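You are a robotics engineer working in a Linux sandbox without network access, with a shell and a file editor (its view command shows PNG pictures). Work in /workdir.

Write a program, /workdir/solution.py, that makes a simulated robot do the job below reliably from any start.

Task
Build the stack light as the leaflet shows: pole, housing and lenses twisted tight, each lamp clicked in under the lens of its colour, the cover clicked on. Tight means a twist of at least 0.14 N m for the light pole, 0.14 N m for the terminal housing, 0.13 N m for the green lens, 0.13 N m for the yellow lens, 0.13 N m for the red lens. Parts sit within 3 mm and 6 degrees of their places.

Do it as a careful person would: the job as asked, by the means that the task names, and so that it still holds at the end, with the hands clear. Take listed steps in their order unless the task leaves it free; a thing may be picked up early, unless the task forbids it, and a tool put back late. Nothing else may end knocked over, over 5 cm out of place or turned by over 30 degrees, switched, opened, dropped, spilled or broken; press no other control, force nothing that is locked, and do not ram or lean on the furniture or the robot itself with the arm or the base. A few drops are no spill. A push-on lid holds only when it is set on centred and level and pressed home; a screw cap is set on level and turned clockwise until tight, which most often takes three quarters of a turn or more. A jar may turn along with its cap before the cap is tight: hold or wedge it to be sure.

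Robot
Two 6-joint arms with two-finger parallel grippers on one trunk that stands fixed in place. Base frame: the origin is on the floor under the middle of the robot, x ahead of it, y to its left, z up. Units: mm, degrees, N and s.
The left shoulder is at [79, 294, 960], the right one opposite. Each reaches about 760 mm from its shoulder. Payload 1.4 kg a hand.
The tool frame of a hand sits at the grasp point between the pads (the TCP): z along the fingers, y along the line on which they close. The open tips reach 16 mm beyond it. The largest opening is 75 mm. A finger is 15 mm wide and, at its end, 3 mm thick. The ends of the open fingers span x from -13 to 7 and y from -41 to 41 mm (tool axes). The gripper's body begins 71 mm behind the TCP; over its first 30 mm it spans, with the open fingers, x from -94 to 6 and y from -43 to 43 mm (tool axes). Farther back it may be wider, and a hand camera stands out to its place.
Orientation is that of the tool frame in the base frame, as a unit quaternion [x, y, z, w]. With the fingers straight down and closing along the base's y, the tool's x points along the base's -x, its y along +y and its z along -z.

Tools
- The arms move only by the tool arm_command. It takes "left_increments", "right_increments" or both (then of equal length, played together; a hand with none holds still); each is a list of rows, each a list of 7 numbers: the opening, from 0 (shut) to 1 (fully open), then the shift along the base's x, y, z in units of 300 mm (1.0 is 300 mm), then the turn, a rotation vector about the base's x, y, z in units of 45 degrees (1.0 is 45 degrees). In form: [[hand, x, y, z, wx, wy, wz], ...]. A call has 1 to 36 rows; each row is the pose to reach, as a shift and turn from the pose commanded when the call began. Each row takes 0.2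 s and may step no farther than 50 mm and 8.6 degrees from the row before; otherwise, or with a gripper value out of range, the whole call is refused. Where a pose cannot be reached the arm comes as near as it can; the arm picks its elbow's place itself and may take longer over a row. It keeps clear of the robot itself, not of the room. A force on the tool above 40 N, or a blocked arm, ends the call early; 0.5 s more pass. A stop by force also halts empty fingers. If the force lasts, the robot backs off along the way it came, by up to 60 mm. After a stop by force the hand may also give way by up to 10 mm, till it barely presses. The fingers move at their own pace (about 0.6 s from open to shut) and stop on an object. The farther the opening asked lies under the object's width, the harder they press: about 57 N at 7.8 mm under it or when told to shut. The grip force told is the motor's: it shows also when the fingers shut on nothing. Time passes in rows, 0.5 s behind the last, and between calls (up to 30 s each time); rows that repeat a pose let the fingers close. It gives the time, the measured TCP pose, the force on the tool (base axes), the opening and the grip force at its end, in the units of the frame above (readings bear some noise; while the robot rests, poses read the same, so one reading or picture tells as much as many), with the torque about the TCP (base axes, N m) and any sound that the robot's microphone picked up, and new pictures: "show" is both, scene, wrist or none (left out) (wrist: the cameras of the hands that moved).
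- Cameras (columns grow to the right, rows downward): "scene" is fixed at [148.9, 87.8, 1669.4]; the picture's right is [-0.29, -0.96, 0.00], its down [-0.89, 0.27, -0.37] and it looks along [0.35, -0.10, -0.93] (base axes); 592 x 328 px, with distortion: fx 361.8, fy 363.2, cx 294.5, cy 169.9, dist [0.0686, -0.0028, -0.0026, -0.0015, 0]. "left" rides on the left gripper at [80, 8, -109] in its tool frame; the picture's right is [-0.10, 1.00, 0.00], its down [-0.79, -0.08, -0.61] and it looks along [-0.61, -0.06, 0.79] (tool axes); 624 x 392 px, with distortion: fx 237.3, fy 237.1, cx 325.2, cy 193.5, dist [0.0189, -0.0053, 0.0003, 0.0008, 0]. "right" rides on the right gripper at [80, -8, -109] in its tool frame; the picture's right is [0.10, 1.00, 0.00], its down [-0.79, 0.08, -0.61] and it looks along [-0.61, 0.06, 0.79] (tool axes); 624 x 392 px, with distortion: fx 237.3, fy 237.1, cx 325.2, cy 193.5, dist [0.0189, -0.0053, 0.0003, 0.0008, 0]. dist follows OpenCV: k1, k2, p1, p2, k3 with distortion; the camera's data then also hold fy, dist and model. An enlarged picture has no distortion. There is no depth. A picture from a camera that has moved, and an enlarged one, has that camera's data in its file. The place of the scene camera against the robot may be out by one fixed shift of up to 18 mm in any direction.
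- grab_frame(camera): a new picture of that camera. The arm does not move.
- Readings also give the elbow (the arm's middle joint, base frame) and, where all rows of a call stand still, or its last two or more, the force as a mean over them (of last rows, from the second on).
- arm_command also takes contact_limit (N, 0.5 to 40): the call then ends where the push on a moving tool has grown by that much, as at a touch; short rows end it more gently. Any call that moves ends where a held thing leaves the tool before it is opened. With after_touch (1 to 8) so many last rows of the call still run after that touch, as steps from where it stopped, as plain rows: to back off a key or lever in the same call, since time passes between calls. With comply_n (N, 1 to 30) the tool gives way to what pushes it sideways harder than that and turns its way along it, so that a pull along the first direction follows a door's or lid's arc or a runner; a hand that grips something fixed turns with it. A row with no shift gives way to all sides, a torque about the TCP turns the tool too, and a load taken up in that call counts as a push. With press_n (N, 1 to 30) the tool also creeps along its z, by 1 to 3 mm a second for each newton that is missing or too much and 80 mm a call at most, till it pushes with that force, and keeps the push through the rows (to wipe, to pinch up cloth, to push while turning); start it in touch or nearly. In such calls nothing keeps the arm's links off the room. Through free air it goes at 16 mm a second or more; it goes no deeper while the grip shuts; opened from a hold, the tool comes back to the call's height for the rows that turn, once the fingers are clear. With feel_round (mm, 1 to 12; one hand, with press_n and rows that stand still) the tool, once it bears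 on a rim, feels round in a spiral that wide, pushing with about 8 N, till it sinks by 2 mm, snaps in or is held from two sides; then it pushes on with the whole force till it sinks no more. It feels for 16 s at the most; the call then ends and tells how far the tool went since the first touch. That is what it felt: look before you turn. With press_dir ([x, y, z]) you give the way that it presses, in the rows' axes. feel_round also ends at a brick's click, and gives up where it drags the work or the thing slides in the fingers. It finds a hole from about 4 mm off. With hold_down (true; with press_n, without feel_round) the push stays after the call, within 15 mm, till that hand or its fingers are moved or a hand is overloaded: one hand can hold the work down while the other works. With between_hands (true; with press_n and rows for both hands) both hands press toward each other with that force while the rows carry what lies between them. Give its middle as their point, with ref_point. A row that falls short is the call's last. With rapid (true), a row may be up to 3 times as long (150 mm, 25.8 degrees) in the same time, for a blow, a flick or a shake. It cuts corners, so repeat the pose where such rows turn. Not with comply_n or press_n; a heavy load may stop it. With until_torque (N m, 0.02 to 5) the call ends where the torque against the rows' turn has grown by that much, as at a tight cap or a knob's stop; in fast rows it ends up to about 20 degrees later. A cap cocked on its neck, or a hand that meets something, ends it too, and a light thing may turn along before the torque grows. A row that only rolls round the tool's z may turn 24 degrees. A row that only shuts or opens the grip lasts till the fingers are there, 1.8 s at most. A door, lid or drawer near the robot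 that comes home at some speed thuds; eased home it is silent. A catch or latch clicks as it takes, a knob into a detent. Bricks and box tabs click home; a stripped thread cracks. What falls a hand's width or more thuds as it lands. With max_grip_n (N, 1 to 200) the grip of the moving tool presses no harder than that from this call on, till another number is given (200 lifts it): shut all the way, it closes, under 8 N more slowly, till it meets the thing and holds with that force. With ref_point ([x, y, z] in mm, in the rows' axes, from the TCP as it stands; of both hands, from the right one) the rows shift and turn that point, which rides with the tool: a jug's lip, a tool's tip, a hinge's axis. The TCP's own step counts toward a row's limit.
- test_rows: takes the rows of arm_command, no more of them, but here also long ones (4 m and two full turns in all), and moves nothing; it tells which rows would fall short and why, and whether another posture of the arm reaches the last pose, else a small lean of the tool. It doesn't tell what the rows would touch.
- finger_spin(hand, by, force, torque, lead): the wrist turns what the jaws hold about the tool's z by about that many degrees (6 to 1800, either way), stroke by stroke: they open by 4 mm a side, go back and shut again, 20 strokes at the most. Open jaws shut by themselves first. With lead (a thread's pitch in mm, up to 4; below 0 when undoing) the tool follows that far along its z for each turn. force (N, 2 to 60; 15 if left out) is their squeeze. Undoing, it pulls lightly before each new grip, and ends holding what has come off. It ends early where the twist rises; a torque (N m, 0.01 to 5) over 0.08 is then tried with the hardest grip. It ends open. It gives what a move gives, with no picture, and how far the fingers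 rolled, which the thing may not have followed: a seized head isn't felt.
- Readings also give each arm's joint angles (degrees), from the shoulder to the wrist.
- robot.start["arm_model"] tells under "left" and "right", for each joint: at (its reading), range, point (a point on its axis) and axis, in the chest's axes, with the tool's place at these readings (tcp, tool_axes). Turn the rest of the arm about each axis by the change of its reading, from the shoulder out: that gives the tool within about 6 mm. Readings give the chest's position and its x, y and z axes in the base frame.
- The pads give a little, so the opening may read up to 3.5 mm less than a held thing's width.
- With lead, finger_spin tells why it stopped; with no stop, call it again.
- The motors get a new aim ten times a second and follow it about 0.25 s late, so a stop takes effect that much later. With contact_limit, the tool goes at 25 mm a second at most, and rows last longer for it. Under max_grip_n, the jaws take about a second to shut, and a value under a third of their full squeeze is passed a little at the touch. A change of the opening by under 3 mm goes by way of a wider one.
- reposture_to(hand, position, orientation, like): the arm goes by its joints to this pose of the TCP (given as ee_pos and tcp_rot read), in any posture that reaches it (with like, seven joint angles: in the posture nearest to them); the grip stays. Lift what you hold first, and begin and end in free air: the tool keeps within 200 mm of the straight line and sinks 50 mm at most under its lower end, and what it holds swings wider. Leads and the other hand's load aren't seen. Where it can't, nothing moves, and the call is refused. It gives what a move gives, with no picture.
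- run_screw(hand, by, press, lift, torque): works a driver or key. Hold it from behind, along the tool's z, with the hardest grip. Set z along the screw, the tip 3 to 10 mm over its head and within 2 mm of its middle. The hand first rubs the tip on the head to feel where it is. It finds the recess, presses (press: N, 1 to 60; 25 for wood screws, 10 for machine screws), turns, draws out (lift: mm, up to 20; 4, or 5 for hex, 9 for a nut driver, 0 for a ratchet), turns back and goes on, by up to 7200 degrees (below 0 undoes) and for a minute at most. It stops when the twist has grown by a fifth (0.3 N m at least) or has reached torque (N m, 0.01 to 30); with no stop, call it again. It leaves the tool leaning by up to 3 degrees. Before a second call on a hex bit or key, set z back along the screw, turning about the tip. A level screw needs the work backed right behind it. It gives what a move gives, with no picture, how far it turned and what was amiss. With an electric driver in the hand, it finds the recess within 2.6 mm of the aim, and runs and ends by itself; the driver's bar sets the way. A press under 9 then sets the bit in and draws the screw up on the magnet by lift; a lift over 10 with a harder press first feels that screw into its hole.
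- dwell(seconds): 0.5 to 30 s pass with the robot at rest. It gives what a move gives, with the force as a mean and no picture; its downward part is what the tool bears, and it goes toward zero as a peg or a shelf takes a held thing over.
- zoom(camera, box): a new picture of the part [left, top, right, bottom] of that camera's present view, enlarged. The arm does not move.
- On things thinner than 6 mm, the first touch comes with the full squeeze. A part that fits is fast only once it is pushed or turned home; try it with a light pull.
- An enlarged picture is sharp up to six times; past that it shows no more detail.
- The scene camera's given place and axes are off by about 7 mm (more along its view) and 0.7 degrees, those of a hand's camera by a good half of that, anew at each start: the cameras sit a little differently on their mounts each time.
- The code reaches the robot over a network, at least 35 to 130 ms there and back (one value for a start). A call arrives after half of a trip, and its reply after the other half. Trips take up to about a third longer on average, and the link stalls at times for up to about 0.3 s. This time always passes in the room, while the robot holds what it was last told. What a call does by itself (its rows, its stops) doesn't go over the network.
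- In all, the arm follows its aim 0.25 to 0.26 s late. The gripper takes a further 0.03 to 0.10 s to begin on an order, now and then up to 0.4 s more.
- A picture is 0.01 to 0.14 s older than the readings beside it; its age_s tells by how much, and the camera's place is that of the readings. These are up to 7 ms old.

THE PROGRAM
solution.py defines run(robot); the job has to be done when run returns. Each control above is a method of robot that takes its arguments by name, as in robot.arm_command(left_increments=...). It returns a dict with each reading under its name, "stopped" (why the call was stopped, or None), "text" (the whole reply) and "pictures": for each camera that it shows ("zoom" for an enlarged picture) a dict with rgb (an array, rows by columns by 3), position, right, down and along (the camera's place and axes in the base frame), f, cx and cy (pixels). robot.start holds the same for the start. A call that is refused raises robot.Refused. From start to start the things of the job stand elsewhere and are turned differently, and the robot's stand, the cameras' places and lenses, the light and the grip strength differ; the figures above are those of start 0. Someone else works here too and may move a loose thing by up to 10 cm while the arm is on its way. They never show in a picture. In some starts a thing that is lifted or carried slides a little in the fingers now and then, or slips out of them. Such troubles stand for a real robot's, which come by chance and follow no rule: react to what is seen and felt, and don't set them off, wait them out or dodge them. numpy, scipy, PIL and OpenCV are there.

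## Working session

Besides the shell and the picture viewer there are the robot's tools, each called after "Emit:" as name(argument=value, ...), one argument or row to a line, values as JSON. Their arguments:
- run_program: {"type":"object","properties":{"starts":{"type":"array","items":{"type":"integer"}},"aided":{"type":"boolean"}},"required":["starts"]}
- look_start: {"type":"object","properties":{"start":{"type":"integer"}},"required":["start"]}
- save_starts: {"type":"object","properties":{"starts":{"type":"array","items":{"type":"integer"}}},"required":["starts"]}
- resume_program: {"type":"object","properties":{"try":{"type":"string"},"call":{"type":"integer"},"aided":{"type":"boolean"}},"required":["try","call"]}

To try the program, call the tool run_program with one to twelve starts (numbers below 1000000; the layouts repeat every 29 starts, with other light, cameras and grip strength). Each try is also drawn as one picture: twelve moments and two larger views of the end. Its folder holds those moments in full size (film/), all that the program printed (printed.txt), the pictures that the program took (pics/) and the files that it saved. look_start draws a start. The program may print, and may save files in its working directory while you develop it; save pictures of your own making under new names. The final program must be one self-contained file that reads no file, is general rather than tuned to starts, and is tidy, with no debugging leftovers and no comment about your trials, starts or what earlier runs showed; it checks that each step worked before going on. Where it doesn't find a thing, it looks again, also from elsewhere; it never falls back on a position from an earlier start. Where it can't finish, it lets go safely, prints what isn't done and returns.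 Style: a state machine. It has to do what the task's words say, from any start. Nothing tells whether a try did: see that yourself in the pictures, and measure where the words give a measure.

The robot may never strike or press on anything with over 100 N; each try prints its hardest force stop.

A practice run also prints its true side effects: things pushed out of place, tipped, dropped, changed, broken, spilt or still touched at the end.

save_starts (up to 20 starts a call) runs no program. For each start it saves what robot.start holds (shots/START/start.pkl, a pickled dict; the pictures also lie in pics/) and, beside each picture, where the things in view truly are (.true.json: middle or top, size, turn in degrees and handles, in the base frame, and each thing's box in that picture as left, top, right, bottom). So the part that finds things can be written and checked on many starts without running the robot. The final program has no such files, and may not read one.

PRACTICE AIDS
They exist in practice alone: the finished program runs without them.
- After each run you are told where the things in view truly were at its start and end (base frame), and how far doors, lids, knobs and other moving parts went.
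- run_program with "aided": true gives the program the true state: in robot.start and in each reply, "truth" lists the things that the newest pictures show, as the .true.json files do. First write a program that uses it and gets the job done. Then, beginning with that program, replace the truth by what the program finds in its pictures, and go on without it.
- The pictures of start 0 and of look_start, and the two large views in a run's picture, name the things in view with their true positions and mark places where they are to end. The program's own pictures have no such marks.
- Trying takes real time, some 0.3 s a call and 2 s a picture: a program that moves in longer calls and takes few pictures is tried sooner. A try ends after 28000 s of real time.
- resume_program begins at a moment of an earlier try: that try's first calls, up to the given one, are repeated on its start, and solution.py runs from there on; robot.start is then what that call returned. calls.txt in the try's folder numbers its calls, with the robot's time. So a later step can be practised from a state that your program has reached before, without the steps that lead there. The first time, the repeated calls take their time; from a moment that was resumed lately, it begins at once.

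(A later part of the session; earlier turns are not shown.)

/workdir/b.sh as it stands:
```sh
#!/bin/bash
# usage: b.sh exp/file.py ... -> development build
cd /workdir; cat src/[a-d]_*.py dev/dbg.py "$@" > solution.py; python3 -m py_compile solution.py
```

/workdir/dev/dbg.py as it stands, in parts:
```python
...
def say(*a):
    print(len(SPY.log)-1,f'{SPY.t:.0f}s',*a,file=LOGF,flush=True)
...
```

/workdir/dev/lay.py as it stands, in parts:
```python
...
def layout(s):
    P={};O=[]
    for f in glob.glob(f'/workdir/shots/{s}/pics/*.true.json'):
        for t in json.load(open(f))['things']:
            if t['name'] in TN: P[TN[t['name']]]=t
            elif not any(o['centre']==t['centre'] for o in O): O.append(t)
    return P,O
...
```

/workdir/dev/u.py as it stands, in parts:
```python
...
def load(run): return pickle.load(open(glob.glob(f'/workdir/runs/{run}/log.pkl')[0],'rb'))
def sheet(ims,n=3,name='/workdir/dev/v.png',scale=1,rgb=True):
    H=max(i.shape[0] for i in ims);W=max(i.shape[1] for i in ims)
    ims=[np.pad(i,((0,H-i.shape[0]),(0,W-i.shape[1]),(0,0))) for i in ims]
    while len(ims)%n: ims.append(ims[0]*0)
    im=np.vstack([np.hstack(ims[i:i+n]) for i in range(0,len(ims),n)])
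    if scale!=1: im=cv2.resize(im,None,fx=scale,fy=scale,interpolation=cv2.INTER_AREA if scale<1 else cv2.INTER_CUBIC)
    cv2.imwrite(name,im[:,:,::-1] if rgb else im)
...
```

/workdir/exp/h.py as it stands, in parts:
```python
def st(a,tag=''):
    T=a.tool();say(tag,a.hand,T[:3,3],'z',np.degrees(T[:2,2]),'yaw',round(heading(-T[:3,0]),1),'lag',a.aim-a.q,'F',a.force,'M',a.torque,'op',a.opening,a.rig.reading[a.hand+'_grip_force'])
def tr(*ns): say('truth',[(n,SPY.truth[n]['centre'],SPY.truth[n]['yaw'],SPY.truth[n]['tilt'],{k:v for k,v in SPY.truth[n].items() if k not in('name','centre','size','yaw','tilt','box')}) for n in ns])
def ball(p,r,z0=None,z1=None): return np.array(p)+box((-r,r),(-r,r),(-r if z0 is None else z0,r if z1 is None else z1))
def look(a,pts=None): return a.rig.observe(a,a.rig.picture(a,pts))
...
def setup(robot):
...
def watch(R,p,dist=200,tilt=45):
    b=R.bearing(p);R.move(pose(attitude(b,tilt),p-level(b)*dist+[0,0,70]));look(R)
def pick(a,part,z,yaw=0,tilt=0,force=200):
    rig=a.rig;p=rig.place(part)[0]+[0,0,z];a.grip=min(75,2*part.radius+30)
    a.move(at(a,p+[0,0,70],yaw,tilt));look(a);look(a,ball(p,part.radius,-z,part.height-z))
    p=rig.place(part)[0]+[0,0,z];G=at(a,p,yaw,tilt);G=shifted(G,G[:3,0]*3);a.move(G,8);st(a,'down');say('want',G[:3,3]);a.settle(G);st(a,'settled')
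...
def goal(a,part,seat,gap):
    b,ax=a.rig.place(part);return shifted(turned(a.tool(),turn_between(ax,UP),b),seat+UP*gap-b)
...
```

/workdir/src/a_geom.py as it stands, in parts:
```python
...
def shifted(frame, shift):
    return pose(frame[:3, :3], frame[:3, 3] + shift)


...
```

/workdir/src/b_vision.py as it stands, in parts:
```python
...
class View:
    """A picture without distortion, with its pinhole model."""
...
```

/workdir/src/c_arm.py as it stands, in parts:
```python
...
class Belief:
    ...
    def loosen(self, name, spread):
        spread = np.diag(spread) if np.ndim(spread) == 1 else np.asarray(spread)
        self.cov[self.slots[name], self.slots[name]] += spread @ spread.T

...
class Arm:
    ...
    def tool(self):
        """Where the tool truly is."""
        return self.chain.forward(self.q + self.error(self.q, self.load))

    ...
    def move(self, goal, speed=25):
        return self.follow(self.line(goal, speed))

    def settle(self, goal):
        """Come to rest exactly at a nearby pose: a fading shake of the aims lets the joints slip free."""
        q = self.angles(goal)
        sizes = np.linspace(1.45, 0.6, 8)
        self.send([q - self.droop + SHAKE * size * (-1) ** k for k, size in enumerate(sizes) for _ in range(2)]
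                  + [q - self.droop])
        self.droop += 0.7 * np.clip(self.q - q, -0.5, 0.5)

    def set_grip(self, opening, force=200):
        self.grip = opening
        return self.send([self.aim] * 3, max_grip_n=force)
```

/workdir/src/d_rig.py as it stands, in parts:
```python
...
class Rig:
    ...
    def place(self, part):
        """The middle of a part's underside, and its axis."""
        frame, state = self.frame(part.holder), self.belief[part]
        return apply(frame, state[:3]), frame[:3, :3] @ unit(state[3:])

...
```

```bash
cd /workdir; cat dev/dbg.py; cat exp/h.py; cat exp/e7.py; cat exp/e9.py; cat dev/off.py dev/lay.py dev/t5.py dev/u.py dev/ov.py
```

```text
# development-only harness
import pickle, time, traceback
np.set_printoptions(precision=2,suppress=True,linewidth=220)
TN={'light foot':'foot','light pole':'pole','terminal housing':'housing','top cover':'cover'}
for _c in TINTS: TN[_c+' lens']=_c+' lens';TN[_c+' lamp insert']=_c+' lamp'
def short(n): return {'foot':'F','pole':'P','housing':'H','cover':'C'}.get(n) or (n[0].upper() if 'lens' in n else n[0])
class Spy:
    def __init__(s,robot):
        s._r=robot;s.start=robot.start;s.Refused=robot.Refused;s.log=[('start',{},robot.start,None)];s.truth={};s.note(robot.start);s.t=0
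    def note(s,r):
        for t in r.get('truth',[]):
            if t['name'] in TN: s.truth[TN[t['name']]]=t
    def __getattr__(s,name):
        def f(**k):
            r=getattr(s._r,name)(**k);s.log.append((name,k,r,None));s.note(r);s.t=r.get('time',s.t)
            ex=[l for l in r['text'].split('\n') if not l.startswith(('left_','right_','chest','time','taken','stops so')) and 'of its own' not in l and 'joints allow' not in l]
            if ex or r['stopped']: say('REPLY',r['stopped'],ex)
            return r
        return f
SPY=None;LOGF=None
def say(*a):
    print(len(SPY.log)-1,f'{SPY.t:.0f}s',*a,file=LOGF,flush=True)
def overlay(view,outl):
    im=view.rgb.copy()
    for k,(e,_) in outl.items():
        d,w=e.locate(2)
        for p,g in zip(e.pixels,(w>0)&(abs(d)<1)): cv2.circle(im,tuple(int(a) for a in p*16),9,(0,255,255) if g else (255,0,255),-1,cv2.LINE_AA,4)
    return im[::-1,::-1]
def trace(kind,*a):
    if kind=='observe':
        arm,view,outline,parts,scores=a
        say('obs',arm.hand,f'x{view.focal/237.3:.1f}',' '.join(f'{short(parts[k].name)}{s:.2f}' for k,s in scores.items()))
        cv2.imwrite(f'o{len(SPY.log)-1:04d}.jpg',overlay(view,outline(view))[:,:,::-1],[1,92])
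    else: say(kind,*a)
def run(robot):
    global SPY,LOGF
    SPY=Spy(robot);LOGF=open('log.txt','w');t0=time.time()
    try: main(SPY)
    except Exception: say(traceback.format_exc());print(traceback.format_exc()[-600:])
    finally:
        say('real',time.time()-t0,'cpu',time.process_time());pickle.dump(SPY.log,open('log.pkl','wb'))
import sys, types, io
class _P(pickle.Pickler):
    def persistent_id(s,o):
        if isinstance(o,Spy): return 'spy'
        if isinstance(o,type) and globals().get(o.__name__) is o and o.__module__==__name__: return 'c:'+o.__name__
class _U(pickle.Unpickler):
    def persistent_load(s,p): return SPY if p=='spy' else globals()[p[2:]]
def ckpt(obj,name):
    _P(open(f'ck_{name}.pkl','wb')).dump((obj,SPY.start,SPY.truth));say('CKPT',name)
def restore(run,name):
    obj,SPY.start,SPY.truth=_U(open(f'/workdir/runs/{run}/ck_{name}.pkl','rb')).load();return obj
def st(a,tag=''):
    T=a.tool();say(tag,a.hand,T[:3,3],'z',np.degrees(T[:2,2]),'yaw',round(heading(-T[:3,0]),1),'lag',a.aim-a.q,'F',a.force,'M',a.torque,'op',a.opening,a.rig.reading[a.hand+'_grip_force'])
def tr(*ns): say('truth',[(n,SPY.truth[n]['centre'],SPY.truth[n]['yaw'],SPY.truth[n]['tilt'],{k:v for k,v in SPY.truth[n].items() if k not in('name','centre','size','yaw','tilt','box')}) for n in ns])
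def ball(p,r,z0=None,z1=None): return np.array(p)+box((-r,r),(-r,r),(-r if z0 is None else z0,r if z1 is None else z1))
def look(a,pts=None): return a.rig.observe(a,a.rig.picture(a,pts))
def at(a,p,yaw=0,tilt=0): return pose(attitude(a.bearing(p)+yaw,tilt),p)
def setup(robot):
    rig=Rig(robot);L,R=rig.arms['left'],rig.arms['right']
    for n,t in SPY.truth.items(): rig.put(rig.parts[n],None,t['centre'][:2]+[740],UP,[.4,.4,.05],.05)
    for a in(L,R):
        v=View.of(robot.start['pictures'][a.hand]);say('fing',rig.observe_fingers(a,v));rig.observe(a,v)
    for a,p,y,t in[(L,[400,200,880],50,0),(L,[380,230,860],-60,10),(R,[420,-100,880],50,0),(R,[450,-60,860],-30,10),(R,[400,-120,860],0,35)]:
        a.move(at(a,p,y,t));look(a)
    for a in(L,R): say('fing',rig.observe_fingers(a,rig.picture(a,apply(a.tool(),box((0,),(-50,50),(-30,16))))))
    return rig,L,R
def watch(R,p,dist=200,tilt=45):
    b=R.bearing(p);R.move(pose(attitude(b,tilt),p-level(b)*dist+[0,0,70]));look(R)
def pick(a,part,z,yaw=0,tilt=0,force=200):
    rig=a.rig;p=rig.place(part)[0]+[0,0,z];a.grip=min(75,2*part.radius+30)
    a.move(at(a,p+[0,0,70],yaw,tilt));look(a);look(a,ball(p,part.radius,-z,part.height-z))
    p=rig.place(part)[0]+[0,0,z];G=at(a,p,yaw,tilt);G=shifted(G,G[:3,0]*3);a.move(G,8);st(a,'down');say('want',G[:3,3]);a.settle(G);st(a,'settled')
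    a.set_grip(0,force);st(a,'grip');b,ax=rig.place(part);rig.put(part,a,b,ax,[.3,1.5,.3],.3);say('inhand',rig.belief[part])
    a.move(shifted(a.tool(),[0,0,70]),10);look(a,ball(rig.place(part)[0],part.radius+5,0,part.height));say('inhand',rig.belief[part]);tr(part.name)
def goal(a,part,seat,gap):
    b,ax=a.rig.place(part);return shifted(turned(a.tool(),turn_between(ax,UP),b),seat+UP*gap-b)
def rel(rig,part,under,tag=''):
    b,ax=rig.place(part);say(tag,'rel',b-rig.place(under)[0],np.degrees(ax[:2]))
def both(a,part,under,h):
    rig=a.rig;s=rig.place(under)[0]+UP*h;rig.belief.loosen(part,[.2,.2,.2,.005,.005,.005]);rel(rig,part,under,'pred')
    look(a,ball(s,30,-20,part.height+15));rel(rig,part,under,'own');look(rig.other(a),ball(s,30,-20,part.height+15));rel(rig,part,under,'other')
def pushq(a,F,at_,M=0): return a.chain.torques(a.q,np.array([0,0,-F]),at_,np.array([0,0,M]))/STIFFNESS
def tq(*ns): return ' '.join(f"{short(n)}{[int(v) for v in SPY.truth[n]['centre']]}y{SPY.truth[n]['yaw']:.0f}t{SPY.truth[n]['tilt']}" for n in ns)
SEAT={'foot':20,'pole':50,'housing':34,'lens':46}
def seat_of(rig,part,under):
    b,ax=rig.place(under);return b+ax*(under.height-9 if part.kind=='lamp' else SEAT[under.kind])
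def gap(rig,part,under): return rig.place(part)[0]-seat_of(rig,part,under)
def sm(a): return f"F{a.force} M{a.torque} lag{a.aim-a.q-a.bracing(a.q,a.press)+a.droop} op{a.opening}"
def seeall(a,part,under,own=True):
    rig=a.rig;s=seat_of(rig,part,under);pts=np.vstack([ball(s,30,-30,part.height+10)])
    if own: look(a,pts)
    look(rig.other(a),pts)
def offer(a,part,under,yaw,tilt,high,low,rest):
    rig=a.rig;seat=lambda:seat_of(rig,part,under);z=(a.tool()[:3,3]-rig.place(part)[0])[2]
    T=a.tool();a.move(shifted(T,[0,0,max(0,seat()[2]+high+z+5-T[2,3])*.5]))
    G=at(a,seat()+[0,0,high+z+5],yaw,tilt);d=unit((a.tool()-G)[:3,3]*[1,1,0]);a.move(shifted(G,d*70));a.move(G,12);look(a)
    a.move(goal(a,part,seat(),high),8)
    for g in(high,low+1,low,low,rest):
        rig.belief.loosen(part,[.2,.2,.2,.005,.005,.005]);seeall(a,part,under);say('gap',gap(rig,part,under),np.degrees(rig.place(part)[1][:2]))
        if gap(rig,part,under)[2]>g+8: a.move(goal(a,part,seat(),g+4),5)
        a.settle(goal(a,part,seat(),g))
    rig.belief.loosen(part,[.2,.2,.2,.005,.005,.005]);seeall(a,part,under);say('set gap',gap(rig,part,under),np.degrees(rig.place(part)[1][:2]),sm(a),tq(part.name,'foot'))
def release(a,part,under):
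    rig=a.rig;a.bear(0);a.set_grip(min(75,2*part.radius+25));rig.put(part,under,*rig.place(part),[.3,.3,1],.5)
def stroke(a,part,under,z,press,y0=100,y1=-100,n=2,**opt):
    rig=a.rig;foot=rig.parts['foot']
    if part.holder is not a:
        p=rig.place(part)[0]+UP*z;y=wrap(heading(-a.tool()[:3,0])-a.bearing(p))
        a.follow([a.angles(at(a,p,v)) for v in np.linspace(y,y0,2+int(abs(y-y0)/16))],rapid=True)
        rig.belief.loosen(foot,[1,1,0,0,0,0]);seeall(a,part,under);p=rig.place(part)[0]+UP*z
        G=at(a,p,y0);a.settle(shifted(G,G[:3,0]*3));a.set_grip(0)
        rig.belief.loosen(foot,[1,1,0,0,0,0]);seeall(a,part,under)
    else: rig.put(part,under,*rig.place(part),[.3,.3,.5],.5)
    a.bear(press);say('start',gap(rig,part,under),sm(a),tq(part.name,under.name,'foot'))
    G=a.tool();c=rig.place(part)[0];ys=np.linspace(0,y1-y0,n+1)
    for u,v in zip(ys,ys[1:]):
        a.follow([a.angles(shifted(turned(G,[0,0,d],c),UP*d/180)) for d in np.linspace(u,v,2+int(abs(u-v)/6.5))[1:]],**opt)
        rig.belief.loosen(foot,[2,2,.1,.005,.005,0]);rig.belief.loosen(part,[0,0,.7,0,0,0]);seeall(a,part,under,False)
        say('turn',press,f'{v:.0f}',gap(rig,part,under),sm(a),tq(part.name,under.name,'foot'));m=a.torque[2]
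        if m>.3: break
    a.bear(0);a.set_grip(min(75,2*part.radius+25));rig.put(foot,None,rig.place(foot)[0]*[1,1,0]+UP*740,UP,[1,1,.05],.05);return m
def click(a,part,under,Fs):
    rig=a.rig
    for F in Fs:
        a.bear(F);rig.belief.loosen(part,[.5,.5,1,.01,.01,.01]);seeall(a,part,under);say('push',F,gap(rig,part,under),sm(a),tq(part.name,under.name,'foot'))
        if any('click' in l[2]['text'] for l in SPY.log[-3:]): break
    release(a,part,under);a.move(shifted(a.tool(),-a.tool()[:3,2]*45),10);seeall(a,part,under);say('done',gap(rig,part,under),tq(part.name))
def main(robot):
    rig=restore('011_start0','c');L,R=rig.arms['left'],rig.arms['right'];P=rig.parts;foot,pole,H=P['foot'],P['pole'],P['housing']
    for p in P.values(): p.profile=Part(p.name).profile
    lamp,lens=P['green lamp'],P['green lens']
    pick(L,lamp,33,0,35)
    offer(L,lamp,H,0,35,16,12,4)
    ckpt(rig,'d')
    click(L,lamp,H,[3,6,9,12,16,20,25])
    ckpt(rig,'e')
    L.move(at(L,[400,260,950]))
    R.move(at(R,[450,-170,900],0,30))
    pick(R,lens,30,0,30)
    R.move(at(R,[430,30,850],0,30));look(R);R.move(goal(R,lens,np.array([430,30,740]),3),8);R.settle(goal(R,lens,np.array([430,30,740]),-2));R.set_grip(75)
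    rig.put(lens,None,rig.place(lens)[0]*[1,1,0]+UP*740,UP,[2,2,.05],.05);R.move(shifted(R.tool(),[-20,-20,70]),10);look(R)
    say('lag',R.aim-R.q);T=R.chain.forward(R.aim);G=shifted(T,[-20,-50,20])
    rig.call('reposture_to',hand='right',position=G[:3,3].tolist(),orientation=Rotation.from_matrix(G[:3,:3]).as_quat().tolist());R.aim=R.chain.solve(G);say('lag',R.aim-R.q,R.droop)
    for i in range(3): R.settle(R.tool());say('lag',R.aim-R.q,R.droop)
    watch(R,rig.place(foot)[0]+[0,0,130],230,45)
    L.move(at(L,[460,120,950]));L.move(at(L,[440,30,900]))
    pick(L,lens,30,50,0)
    L.move(at(L,[440,30,920],50))
    offer(L,lens,H,100,0,30,9,2)
    ckpt(rig,'f')
    for k in range(3):
        if stroke(L,lens,H,30,5,n=5)>.3: break
    L.move(shifted(L.tool(),[0,0,60]),10)
    ckpt(rig,'g')
def jmove(a,G):
    q=a.angles(G);n=3+int(abs(q-a.q).max()/6);a.follow([a.q+(q-a.q)*s for s in (1-np.cos(np.linspace(0,np.pi,n+1)[1:]))/2])
def polar(a,b,r,z,yaw,tilt):
    s=SIDE[a.hand];return pose(attitude(s*(b+yaw),tilt),a.chain.points[0]*[1,1,0]+level(s*b)*r+UP*z)
def main(robot):
    rig=Rig(robot);L,R=rig.arms['left'],rig.arms['right']
    say([a.tool()[:3,3] for a in(L,R)])
    jmove(R,polar(R,0,280,950,0,10))
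    for a in(L,R):
        for v in[(-10,330,900,-60,0),(-10,380,910,0,30),(-35,430,900,10,35),(-50,300,900,0,-5),(-45,330,900,70,15),(0,280,950,0,10)]:
            jmove(a,polar(a,*v));rig.picture(a)
    q0=L.q.copy();L.send([q0]*2)
    for d in list(np.arange(.6,2.3,.2))+list(np.arange(.4,-1.7,-.2)):
        L.send([q0+d*STICTION*[1.5,.8,1,1,1,1]]*2);say('ramp',L.aim-q0,L.q-q0)
import sys;sys.path.insert(0,'/workdir/dev')
from u import *
from lay import *
import time
for f in sorted(glob.glob('/workdir/src/[a-y]_*.py')): exec(compile(open(f).read(),f,'exec'))
np.set_printoptions(precision=2,suppress=True,linewidth=200)
class Fake:
    def __init__(s,log): s.start=log[0][2]
def replay(log,rig):
    for k,(n,a,r,_) in enumerate(log):
        if k and 'left_ee_pos' in r:
            for arm in rig.arms.values(): arm.read(r)
        for cam,p in r['pictures'].items():
            h=a.get('camera',cam)
            if h in SIDE: yield k,rig.arms[h],View.of(p)
import json,glob,numpy as np
TN={'light foot':'foot','light pole':'pole','terminal housing':'housing','top cover':'cover'}
for c in('green','yellow','red'): TN[c+' lens']=c+' lens';TN[c+' lamp insert']=c+' lamp'
def short(n): return {'foot':'F','pole':'P','housing':'H','cover':'C'}.get(n) or (n[0].upper() if 'lens' in n else n[0])
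def layout(s):
    P={};O=[]
    for f in glob.glob(f'/workdir/shots/{s}/pics/*.true.json'):
        for t in json.load(open(f))['things']:
            if t['name'] in TN: P[TN[t['name']]]=t
            elif not any(o['centre']==t['centre'] for o in O): O.append(t)
    return P,O
def dist(p,o):
    a=np.radians(o['yaw']);d=np.array(p[:2])-o['centre'][:2];l=np.array([d@[np.cos(a),np.sin(a)],d@[-np.sin(a),np.cos(a)]])
    sz=np.array([30,209] if 'post' in o['name'] else o['size'][:2])
    return np.linalg.norm(np.maximum(abs(l)-sz/2,0))
if __name__=='__main__':
  for s in range(29):
    P,O=layout(s);out=f'{s:2d} n{len(P)}'
    if 'foot' in P: c=P['foot']['centre'];out+=f" F({c[0]:.0f},{c[1]:.0f})"
    for key in('leaflet','holder','post'):
        ds=[(dist(t['centre'],o)-t['size'][0]/2,short(n)) for n,t in P.items() for o in O if key in o['name']]
        if ds: d=min(ds);out+=f' {key[:4]} {d[1]}{d[0]:.0f}'
    lf=[o for o in O if 'leaflet' in o['name']]
    if lf: out+=f" leafL{dist([60,300],lf[0]):.0f}"
    d=min((np.linalg.norm(np.array(a['centre'][:2])-b['centre'][:2])-a['size'][0]/2-b['size'][0]/2,short(n)+short(m)) for n,a in P.items() for m,b in P.items() if n<m);out+=f' pair {d[1]}{d[0]:.0f} far'
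    for n,t in P.items():
        r=[np.hypot(t['centre'][0]-60,t['centre'][1]-y) for y in(300,-300)]
        if min(r)>620: out+=f" {short(n)}{'LR'[np.argmin(r)]}{min(r):.0f}"
    out+=' near '+' '.join(f"{short(n)}({t['centre'][0]:.0f},{t['centre'][1]:.0f})" for n,t in P.items() if t['centre'][0]<275)
    print(out,set(o['name'] for o in O)-{'guard post','lamp holder','stack light leaflet'} or '')
from off import *
runs=['016_start0']+[f'017_start{s}' for s in (1,3,7,10,18,20,21,25,28)]
out={}
for run in runs:
    log=load(run);rig=Rig(Fake(log));T={};O={}
    for l in log:
        for t in l[2]['truth']:
            if t['name'] in TN: T[TN[t['name']]]=t
            else: O[tuple(t['centre'])]=t
    for n,t in T.items(): rig.put(rig.parts[n],None,t['centre'][:2]+[740],UP,[.4,.4,.05],.05)
    V=[]
    for k,a,v in replay(log[:26],rig):
        if k==0: rig.observe_fingers(a,v)
        sc=rig.observe(a,v);V.append((v.rgb,v.focal,v.centre,a.camera(),rig.bodies(a),{p.name:s for p,s in sc.items()}))
    print(run,' '.join(f"{short(n)}{np.mean([v[5][n] for v in V if n in v[5]]):.2f}/{min(v[5][n] for v in V if n in v[5]):.1f}" for n in T))
    out[run]=(T,list(O.values()),V)
pickle.dump(out,open('dev/sv.pkl','wb'))
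import pickle, numpy as np, cv2, glob, json, sys
def load(run): return pickle.load(open(glob.glob(f'/workdir/runs/{run}/log.pkl')[0],'rb'))
def sheet(ims,n=3,name='/workdir/dev/v.png',scale=1,rgb=True):
    H=max(i.shape[0] for i in ims);W=max(i.shape[1] for i in ims)
    ims=[np.pad(i,((0,H-i.shape[0]),(0,W-i.shape[1]),(0,0))) for i in ims]
    while len(ims)%n: ims.append(ims[0]*0)
    im=np.vstack([np.hstack(ims[i:i+n]) for i in range(0,len(ims),n)])
    if scale!=1: im=cv2.resize(im,None,fx=scale,fy=scale,interpolation=cv2.INTER_AREA if scale<1 else cv2.INTER_CUBIC)
    cv2.imwrite(name,im[:,:,::-1] if rgb else im)
def plot(series,title='',W=420,H=330,eq=False):
    im=np.full((H,W,3),255,np.uint8);P=np.vstack([np.c_[x,y] for x,y in series]);lo,hi=P.min(0),P.max(0);sp=hi-lo+1e-9
    if eq: sp=np.array([W-50,H-45])*max(sp/[W-50,H-45])
    f=lambda x,y:(int(40+(x-lo[0])/sp[0]*(W-50)),int(H-25-(y-lo[1])/sp[1]*(H-45)))
    for d in(0,1):
        st=10**np.floor(np.log10(sp[d]/2));st*=2 if sp[d]/st>9 else 1
        for v in np.arange(np.ceil(lo[d]/st),hi[d]/st+.01)*st:
            a,b=(f(v,lo[1]),f(v,hi[1])) if d==0 else (f(lo[0],v),f(hi[0],v))
            cv2.line(im,a,b,(220,220,220));cv2.putText(im,f'{v:.3g}',(a[0]-8,H-8) if d==0 else (2,a[1]+3),0,.35,(0,0,0))
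    for (x,y),c in zip(series,[(0,0,255),(255,0,0),(0,160,0),(0,0,0),(200,0,200),(0,180,180)]*3):
        for p in zip(x,y): cv2.circle(im,f(*p),2,c,-1)
    cv2.putText(im,title,(45,14),0,.5,(0,0,0));return im
import sys;sys.path.insert(0,'/workdir/dev')
from u import *
run=glob.glob('/workdir/runs/'+sys.argv[1]+'*')[0] if '_' not in sys.argv[1] else '/workdir/runs/'+sys.argv[1]
ims=[]
for k in sys.argv[2:]:
    im=cv2.imread(f'{run}/o{int(k):04d}.jpg').copy();cv2.putText(im,k,(5,18),0,.6,(255,255,255),2);ims.append(im)
sheet(ims,2 if len(ims)<5 else 3,rgb=False,scale=1 if len(ims)<5 else .8)
```

View /workdir/start0/pics/000_scene.png

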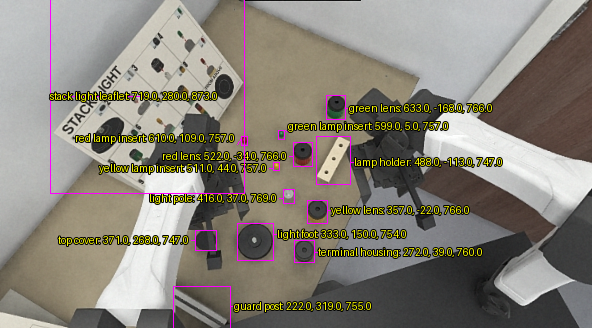

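```bash
cd /workdir; python3 dev/lay.py; cat > dev/lay2.py <<'E'
import sys;sys.path.insert(0,'/workdir/dev')
from u import *
from lay import *
ims=[]
for s in range(29):
    P,O=layout(s);im=np.full((260,320,3),255,np.uint8)
    f=lambda p:(int(160-p[1]*.3),int(255-p[0]*.3))
    for y in(300,-300):
        for r in(360,485): cv2.circle(im,f((60,y)),int(r*.3),(210,210,210))
        cv2.circle(im,f((60,y)),6,(0,0,0))
    for o in O:
        a=np.radians(o['yaw']);R=np.array([[np.cos(a),-np.sin(a)],[np.sin(a),np.cos(a)]]);sz=np.array([30,209] if 'post' in o['name'] else o['size'][:2])/2
        cv2.polylines(im,[np.array([f(o['centre'][:2]+R@(sz*k)) for k in([1,1],[1,-1],[-1,-1],[-1,1])])],True,(0,120,200))
    for n,t in P.items():
        c={'g':(0,160,0),'y':(220,180,0),'r':(220,0,0),'f':(0,0,0),'p':(150,150,150),'h':(0,0,200),'c':(160,0,160)}[n[0]]
        cv2.circle(im,f(t['centre']),int(t['size'][0]*.15+.5),c,-1)
    cv2.putText(im,str(s),(3,15),0,.5,(0,0,0));im[0]=0;im[:,0]=0;ims.append(im)
sheet(ims,6)
E
python3 dev/lay2.py
```

```text
 0 n10 F(333,150) leaf r94 hold R37 post C101 leafL445 pair Ry46 far near H(272,39) 
 1 n10 F(525,235) hold G24 post C38 pair gY26 far PL640 near  
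 2 n10 F(465,-80) hold R37 post P98 pair Cy40 far GR713 near  
 3 n10 F(657,21) leaf G56 hold g21 post H49 leafL354 pair gy33 far FL659 near  
 4 n10 F(462,109) leaf Y60 hold R34 post P144 leafL448 pair gr26 far GR661 near  
 5 n10 F(490,117) hold H28 post R69 pair GP31 far near  {'cross rail'}
 6 n10 F(563,25) leaf F72 hold R55 post C49 leafL408 pair Py25 far near Y(270,-7) 
 7 n10 F(571,-124) leaf Y45 hold y47 post C118 leafL341 pair Pr35 far near C(268,212) 
 8 n10 F(482,233) hold R40 post F86 pair HP30 far gR656 rL660 near  
 9 n10 F(321,136) leaf R48 hold g32 post F90 leafL442 pair ry28 far RR683 near  
10 n10 F(482,-27) hold F56 post H143 pair FG51 far PL622 RR621 near Y(220,7) 
11 n10 F(445,-4) hold y40 post C92 pair PR27 far gR626 GR687 YR636 near  
12 n10 F(512,51) leaf R48 hold P60 post Y170 leafL444 pair gr28 far GR647 RL623 near  
13 n10 F(515,75) leaf C78 hold y40 post C53 leafL424 pair Ry29 far near  
14 n10 F(479,-92) hold y25 post Y142 pair ry39 far GR622 near  {'cross rail'}
15 n10 F(506,-36) hold G29 post r84 pair CP23 far yR626 near  
16 n10 F(420,27) leaf G78 hold g29 post C94 leafL430 pair ry30 far GR715 near P(221,76) 
17 n10 F(534,46) leaf R88 hold F33 post C37 leafL415 pair Fr25 far GR629 near  
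18 n10 F(472,106) leaf F45 hold Y20 post C297 leafL284 pair gr23 far rL647 near  
19 n10 F(593,49) hold G33 post Y121 pair PR25 far near  
20 n10 F(533,51) hold G31 post Y35 pair CH50 far gR651 RL691 near  
21 n10 F(699,-31) leaf R102 hold C31 post r122 leafL386 pair Py33 far FR693 near r(217,118) 
22 n10 F(297,71) leaf R60 hold r67 post C58 leafL378 pair HY35 far gL687 GR634 near  
23 n10 F(579,-66) leaf Y82 hold R30 post C43 leafL459 pair Fg32 far GR660 near C(268,178) 
24 n10 F(491,85) leaf R38 hold g23 post Y43 leafL405 pair CF33 far near  
25 n10 F(474,60) leaf G22 hold r39 post C77 leafL419 pair FG33 far near  
26 n10 F(489,70) leaf R42 hold P28 post C102 leafL393 pair FG28 far yR673 RL657 near  
27 n10 F(634,-64) hold H45 post C179 pair Cg38 far FR621 near C(246,104) 
28 n9 F(350,61) leaf R49 hold y47 post P84 leafL402 pair yY51 far rR697 RL676 near  
```

View /workdir/dev/v.png

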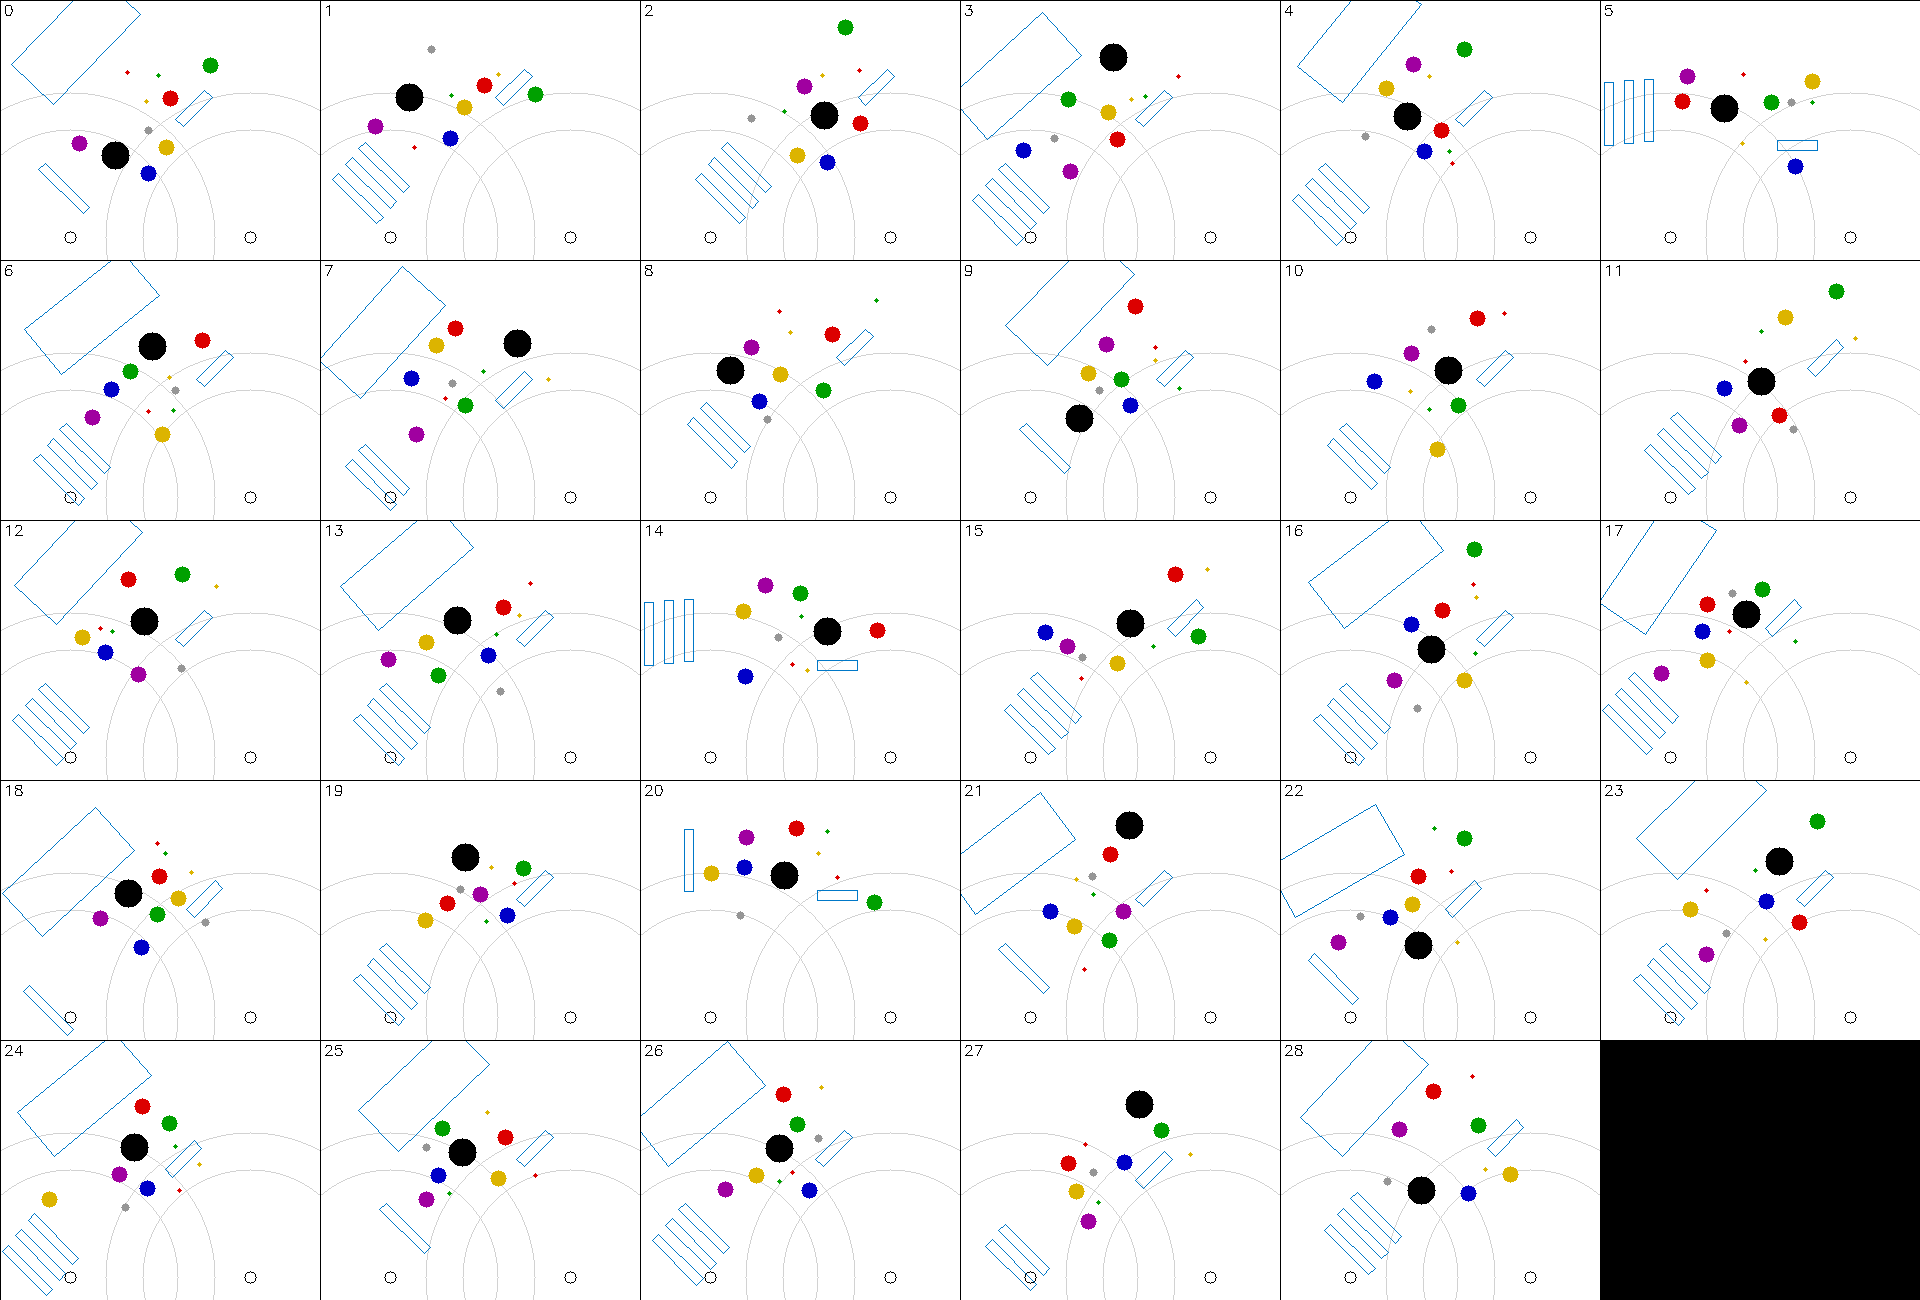

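```bash
cd /workdir; cat > exp/e10.py <<'E'
def main(robot):
    rig,L,R=setup(robot);P=rig.parts;foot=P['foot']
    watch(R,np.array([400,130,800.]),220,45)
    pick(L,foot,29,0,40)
    st(L,'lifted');b,ax=rig.place(foot);say(b,np.degrees(ax[:2]))
    rig.belief.loosen(foot,[2,2,2,.1,.1,.1]);look(R,ball(b,60));look(L);b,ax=rig.place(foot);say(b,np.degrees(ax[:2]));tr('foot')
    L.settle(L.tool());st(L,'settled')
    s=np.array([440,170,740.])
    L.move(goal(L,foot,s,30),10);look(R);look(L);say(rig.place(foot));tr('foot')
    L.move(goal(L,foot,s,0),5);st(L,'down');L.settle(goal(L,foot,s,-1));st(L,'down');L.set_grip(75)
    L.move(shifted(L.tool(),[0,0,80]),10);look(L);tr('foot')
E
./b.sh exp/h.py exp/e10.py
```

```text
(no output)
```

Emit:
run_program(
  starts=[0],
  aided=true,
)

```text
start 0: the program ran to its end; ended at 61 s after 33 calls; force stops 1, the hardest at 40 N; side effects: none; picture: runs/018_start0/film.png
truly, at the start (base frame, mm): light foot middle [333.0, 150.0, 754.0], turned -127.0 degrees; light pole middle [416.0, 37.0, 769.0], turned 146.0 degrees; terminal housing middle [272.0, 39.0, 760.0], turned 48.0 degrees; green lamp insert middle [599.0, 5.0, 757.0], turned -161.0 degrees; green lens middle [633.0, -168.0, 766.0], turned -116.0 degrees; yellow lamp insert middle [511.0, 44.0, 757.0], turned 166.0 degrees; yellow lens middle [357.0, -22.0, 766.0], turned 17.0 degrees; red lamp insert middle [610.0, 109.0, 757.0], turned -72.0 degrees; red lens middle [522.0, -34.0, 766.0], turned -120.0 degrees; top cover middle [371.0, 268.0, 747.0], turned 165.0 degrees; guard post middle [222.0, 319.0, 755.0], turned -45.0 degrees; lamp holder middle [488.0, -113.0, 747.0], turned -45.0 degrees; stack light leaflet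 middle [719.0, 280.0, 873.0], turned -44.0 degrees
truly, at the end (base frame, mm): light foot middle [412.0, 179.0, 754.0], turned -126.0 degrees; light pole middle [416.0, 37.0, 769.0], turned 146.0 degrees; terminal housing middle [272.0, 39.0, 760.0], turned 48.0 degrees; green lamp insert middle [599.0, 5.0, 757.0], turned -161.0 degrees; green lens middle [633.0, -168.0, 766.0], turned -116.0 degrees; yellow lamp insert middle [511.0, 44.0, 757.0], turned 166.0 degrees; yellow lens middle [357.0, -22.0, 766.0], turned 17.0 degrees; red lamp insert middle [610.0, 109.0, 757.0], turned -72.0 degrees; red lens middle [522.0, -34.0, 766.0], turned -120.0 degrees; top cover middle [371.0, 268.0, 747.0], turned 165.0 degrees; guard post middle [222.0, 319.0, 755.0], turned -45.0 degrees; lamp holder middle [488.0, -113.0, 747.0], turned -45.0 degrees; guard post middle [169.0, 363.0, 755.0], turned -45.0 degrees; stack light leaflet middle [719.0, 280.0, 873.0], turned -44.0 degrees; guard post middle [117.0, 407.0, 755.0], turned -45.0 degrees
```

```bash
cd /workdir; tail -n +11 runs/018_start0/log.txt | cut -c1-330
```

```text
12 22s fing 0.9627659574468085
14 25s obs right x1.0 F0.95 P0.80 H1.00 C1.00 y1.00 r1.00 G1.00 Y0.96 R0.97
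16 28s obs left x1.0 F0.95 P0.81 H0.92 C1.00 g1.00 y0.86 r1.00 G0.97 Y0.99 R0.97
17 28s obs left x1.5 F0.93 P0.73 H0.81 C1.00 g0.97 y0.97 r1.00 G0.98 Y0.96 R0.98
18 32s down left [331.83 150.08 770.97] z [ 32.46 -17.94] yaw -28.3 lag [ 0.02  2.02  0.75 -1.81  0.78  0.41] F [-2.7  1.6  7.9] M [ 0.04  0.05 -0.05] op 75.0 0.0
18 32s want [331.19 151.41 767.05]
19 36s settled left [333.59 149.22 769.96] z [ 32.71 -18.07] yaw -28.5 lag [-0.03  0.07 -0.09  0.2   0.11 -0.03] F [-1.  -0.6  0.6] M [ 0.02  0.01 -0.03] op 75.0 0.0
20 38s grip left [334.12 149.91 770.12] z [ 32.84 -17.89] yaw -28.5 lag [ 0.07  0.09 -0.08  0.21 -0.09  0.07] F [-2.9  0.3  2.3] M [ 0.27 -0.09  0.08] op 32.9 56.6
20 38s inhand [20.43 -0.08 22.19 -0.65 -0.   -0.76]
22 41s obs left x1.7 F0.91 P0.21 H0.86 C0.96 g1.00 y0.97 Y0.96 R1.00
22 41s inhand [18.95 -0.25 22.14 -0.65  0.01 -0.76]
22 41s truth [('foot', [309.0, 163.0, 805.0], -127.0, 6, {'foot_top_z': [785.0, 825.0]})]
22 41s lifted left [309.89 163.18 819.76] z [ 28.51 -15.48] yaw -29.1 lag [ 0.31 -2.44 -2.66 -2.51  0.23  0.43] F [-0.6  0.4 -8.6] M [-0.05 -0.05 -0.06] op 32.9 56.6
22 41s [307.14 164.57 790.78] [ 5.44 -2.9 ]
23 41s obs right x2.8 F1.00 P0.97 H0.88 Y0.94
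24 41s obs left x1.0 F0.90 P0.73 H0.99 C1.00 g1.00 y1.00 Y0.95 R1.00
24 41s [307.66 164.26 790.72] [ 5.25 -2.91]
24 41s truth [('foot', [309.0, 163.0, 805.0], -127.0, 6, {'foot_top_z': [785.0, 825.0]})]
25 46s settled left [288.02 173.91 803.27] z [ 24.18 -13.11] yaw -29.2 lag [-0.29 -1.38 -1.16 -2.98 -0.12 -0.22] F [ 0.6 -0.6 -6.7] M [0.   0.   0.02] op 32.9 56.9
27 50s obs right x1.0 F0.84 P0.66 H0.99 C1.00 y1.00 r1.00 G1.00 Y0.98 R0.95
28 50s obs left x1.0 F0.88 P0.41 C0.93 r1.00 Y0.84 R0.98
28 50s (array([411.91, 179.33, 749.65]), array([ 0.1 , -0.04,  0.99]))
28 50s truth [('foot', [414.0, 179.0, 764.0], -128.0, 6, {'foot_top_z': [744.0, 784.0]})]
29 53s down left [413.22 179.83 771.48] z [ 27.64 -15.52] yaw -27.4 lag [ -0.3    4.07  -1.   -10.85  -1.39  -0.22] F [-15.6   3.   22.7] M [ 1.   -0.29  0.55] op 32.9 57.1
30 57s down left [412.84 179.53 770.45] z [ 28.51 -15.52] yaw -27.2 lag [-0.26  2.96 -1.43 -8.21 -0.55 -0.22] F [-14.1   1.7  17.7] M [ 0.71 -0.19  0.43] op 32.9 57.3
31 58s REPLY stopped in row 1 (left hand): the force on the tool passed its limit at 40 N (the readings are from after the stop); the commanded pose is now the measured one ['stopped in row 1 (left hand): the force on the tool passed its limit at 40 N (the readings are from after the stop); the commanded pose is now the measured
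33 61s obs left x1.0 F0.00 P0.56 H0.74 g1.00 r1.00 Y0.96 R0.98
33 61s truth [('foot', [412.0, 179.0, 754.0], -126.0, 0, {'foot_top_z': [740.0, 769.0]})]
33 61s real 71.08266520500183 cpu 6.016703408
```

```bash
cd /workdir; cat > dev/t7.py <<'E'
from off import *
D=pickle.load(open('dev/sv.pkl','rb'))
def table_tone(t):
    t=t[::4,::4].reshape(-1,3);m=np.array([5.1,.07,.28])
    for w in([.4,.1,.13],[.3,.06,.08],[.3,.04,.05],[.25,.03,.04]):
        s=(abs(t-m)<w).all(1);m=np.median(t[s],0)
    return m,s.mean()
for run,(T,O,V) in list(D.items())[:10]:
    r=[table_tone(View(*v[:3]).tones) for v in V]
    for idx in([2,3,4,5,6,7],[8,9,10,11,12,13]):
        a=np.array([r[i][0] for i in idx]);print(run,a.mean(0),np.ptp(a,axis=0),np.array([r[i][1] for i in idx]))
T,O,V=D['017_start18'];sheet([v[0][::-1,::-1] for v in V[2:]],3,scale=.8)
E
python3 dev/t7.py
```

```text
016_start0 [5.06 0.11 0.3 ] [0.08 0.   0.01] [0.33 0.3  0.22 0.23 0.31 0.41]
016_start0 [5.18 0.1  0.3 ] [0.18 0.   0.02] [0.26 0.23 0.31 0.22 0.23 0.17]
017_start1 [4.98 0.14 0.35] [0.13 0.   0.01] [0.34 0.3  0.19 0.25 0.26 0.4 ]
017_start1 [5.25 0.07 0.25] [0.07 0.   0.  ] [0.21 0.21 0.3  0.19 0.23 0.14]
017_start3 [5.05 0.08 0.3 ] [0.19 0.   0.01] [0.28 0.2  0.18 0.27 0.32 0.39]
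017_start3 [ 5.25 -0.    0.15] [0.15 0.   0.01] [0.27 0.22 0.3  0.27 0.26 0.16]
017_start7 [5.04 0.08 0.28] [0.14 0.01 0.01] [0.28 0.2  0.23 0.29 0.42 0.43]
017_start7 [5.02 0.15 0.35] [0.19 0.01 0.02] [0.33 0.27 0.33 0.34 0.28 0.2 ]
017_start10 [5.04 0.1  0.3 ] [0.09 0.   0.02] [0.33 0.35 0.26 0.27 0.41 0.47]
017_start10 [5.13 0.16 0.38] [0.16 0.   0.02] [0.33 0.28 0.34 0.29 0.29 0.22]
017_start18 [5.03 0.12 0.28] [0.1  0.   0.01] [0.21 0.18 0.19 0.25 0.35 0.39]
017_start18 [5.08 0.02 0.19] [0.16 0.   0.02] [0.32 0.22 0.26 0.31 0.24 0.19]
017_start20 [5.19 0.09 0.26] [0.11 0.   0.  ] [0.25 0.32 0.31 0.18 0.27 0.33]
017_start20 [5.16 0.09 0.21] [0.13 0.   0.01] [0.32 0.35 0.33 0.22 0.23 0.24]
017_start21 [5.2  0.09 0.26] [0.11 0.   0.01] [0.32 0.25 0.23 0.25 0.34 0.4 ]
017_start21 [5.09 0.13 0.26] [0.17 0.   0.01] [0.31 0.27 0.35 0.28 0.25 0.17]
017_start25 [4.98 0.13 0.31] [0.11 0.   0.01] [0.28 0.24 0.17 0.29 0.36 0.41]
017_start25 [5.16 0.12 0.3 ] [0.14 0.   0.02] [0.36 0.25 0.31 0.33 0.25 0.2 ]
017_start28 [5.04 0.11 0.31] [0.14 0.   0.01] [0.23 0.31 0.26 0.28 0.36 0.4 ]
017_start28 [5.15 0.11 0.32] [0.19 0.   0.02] [0.35 0.31 0.35 0.3  0.27 0.22]
```

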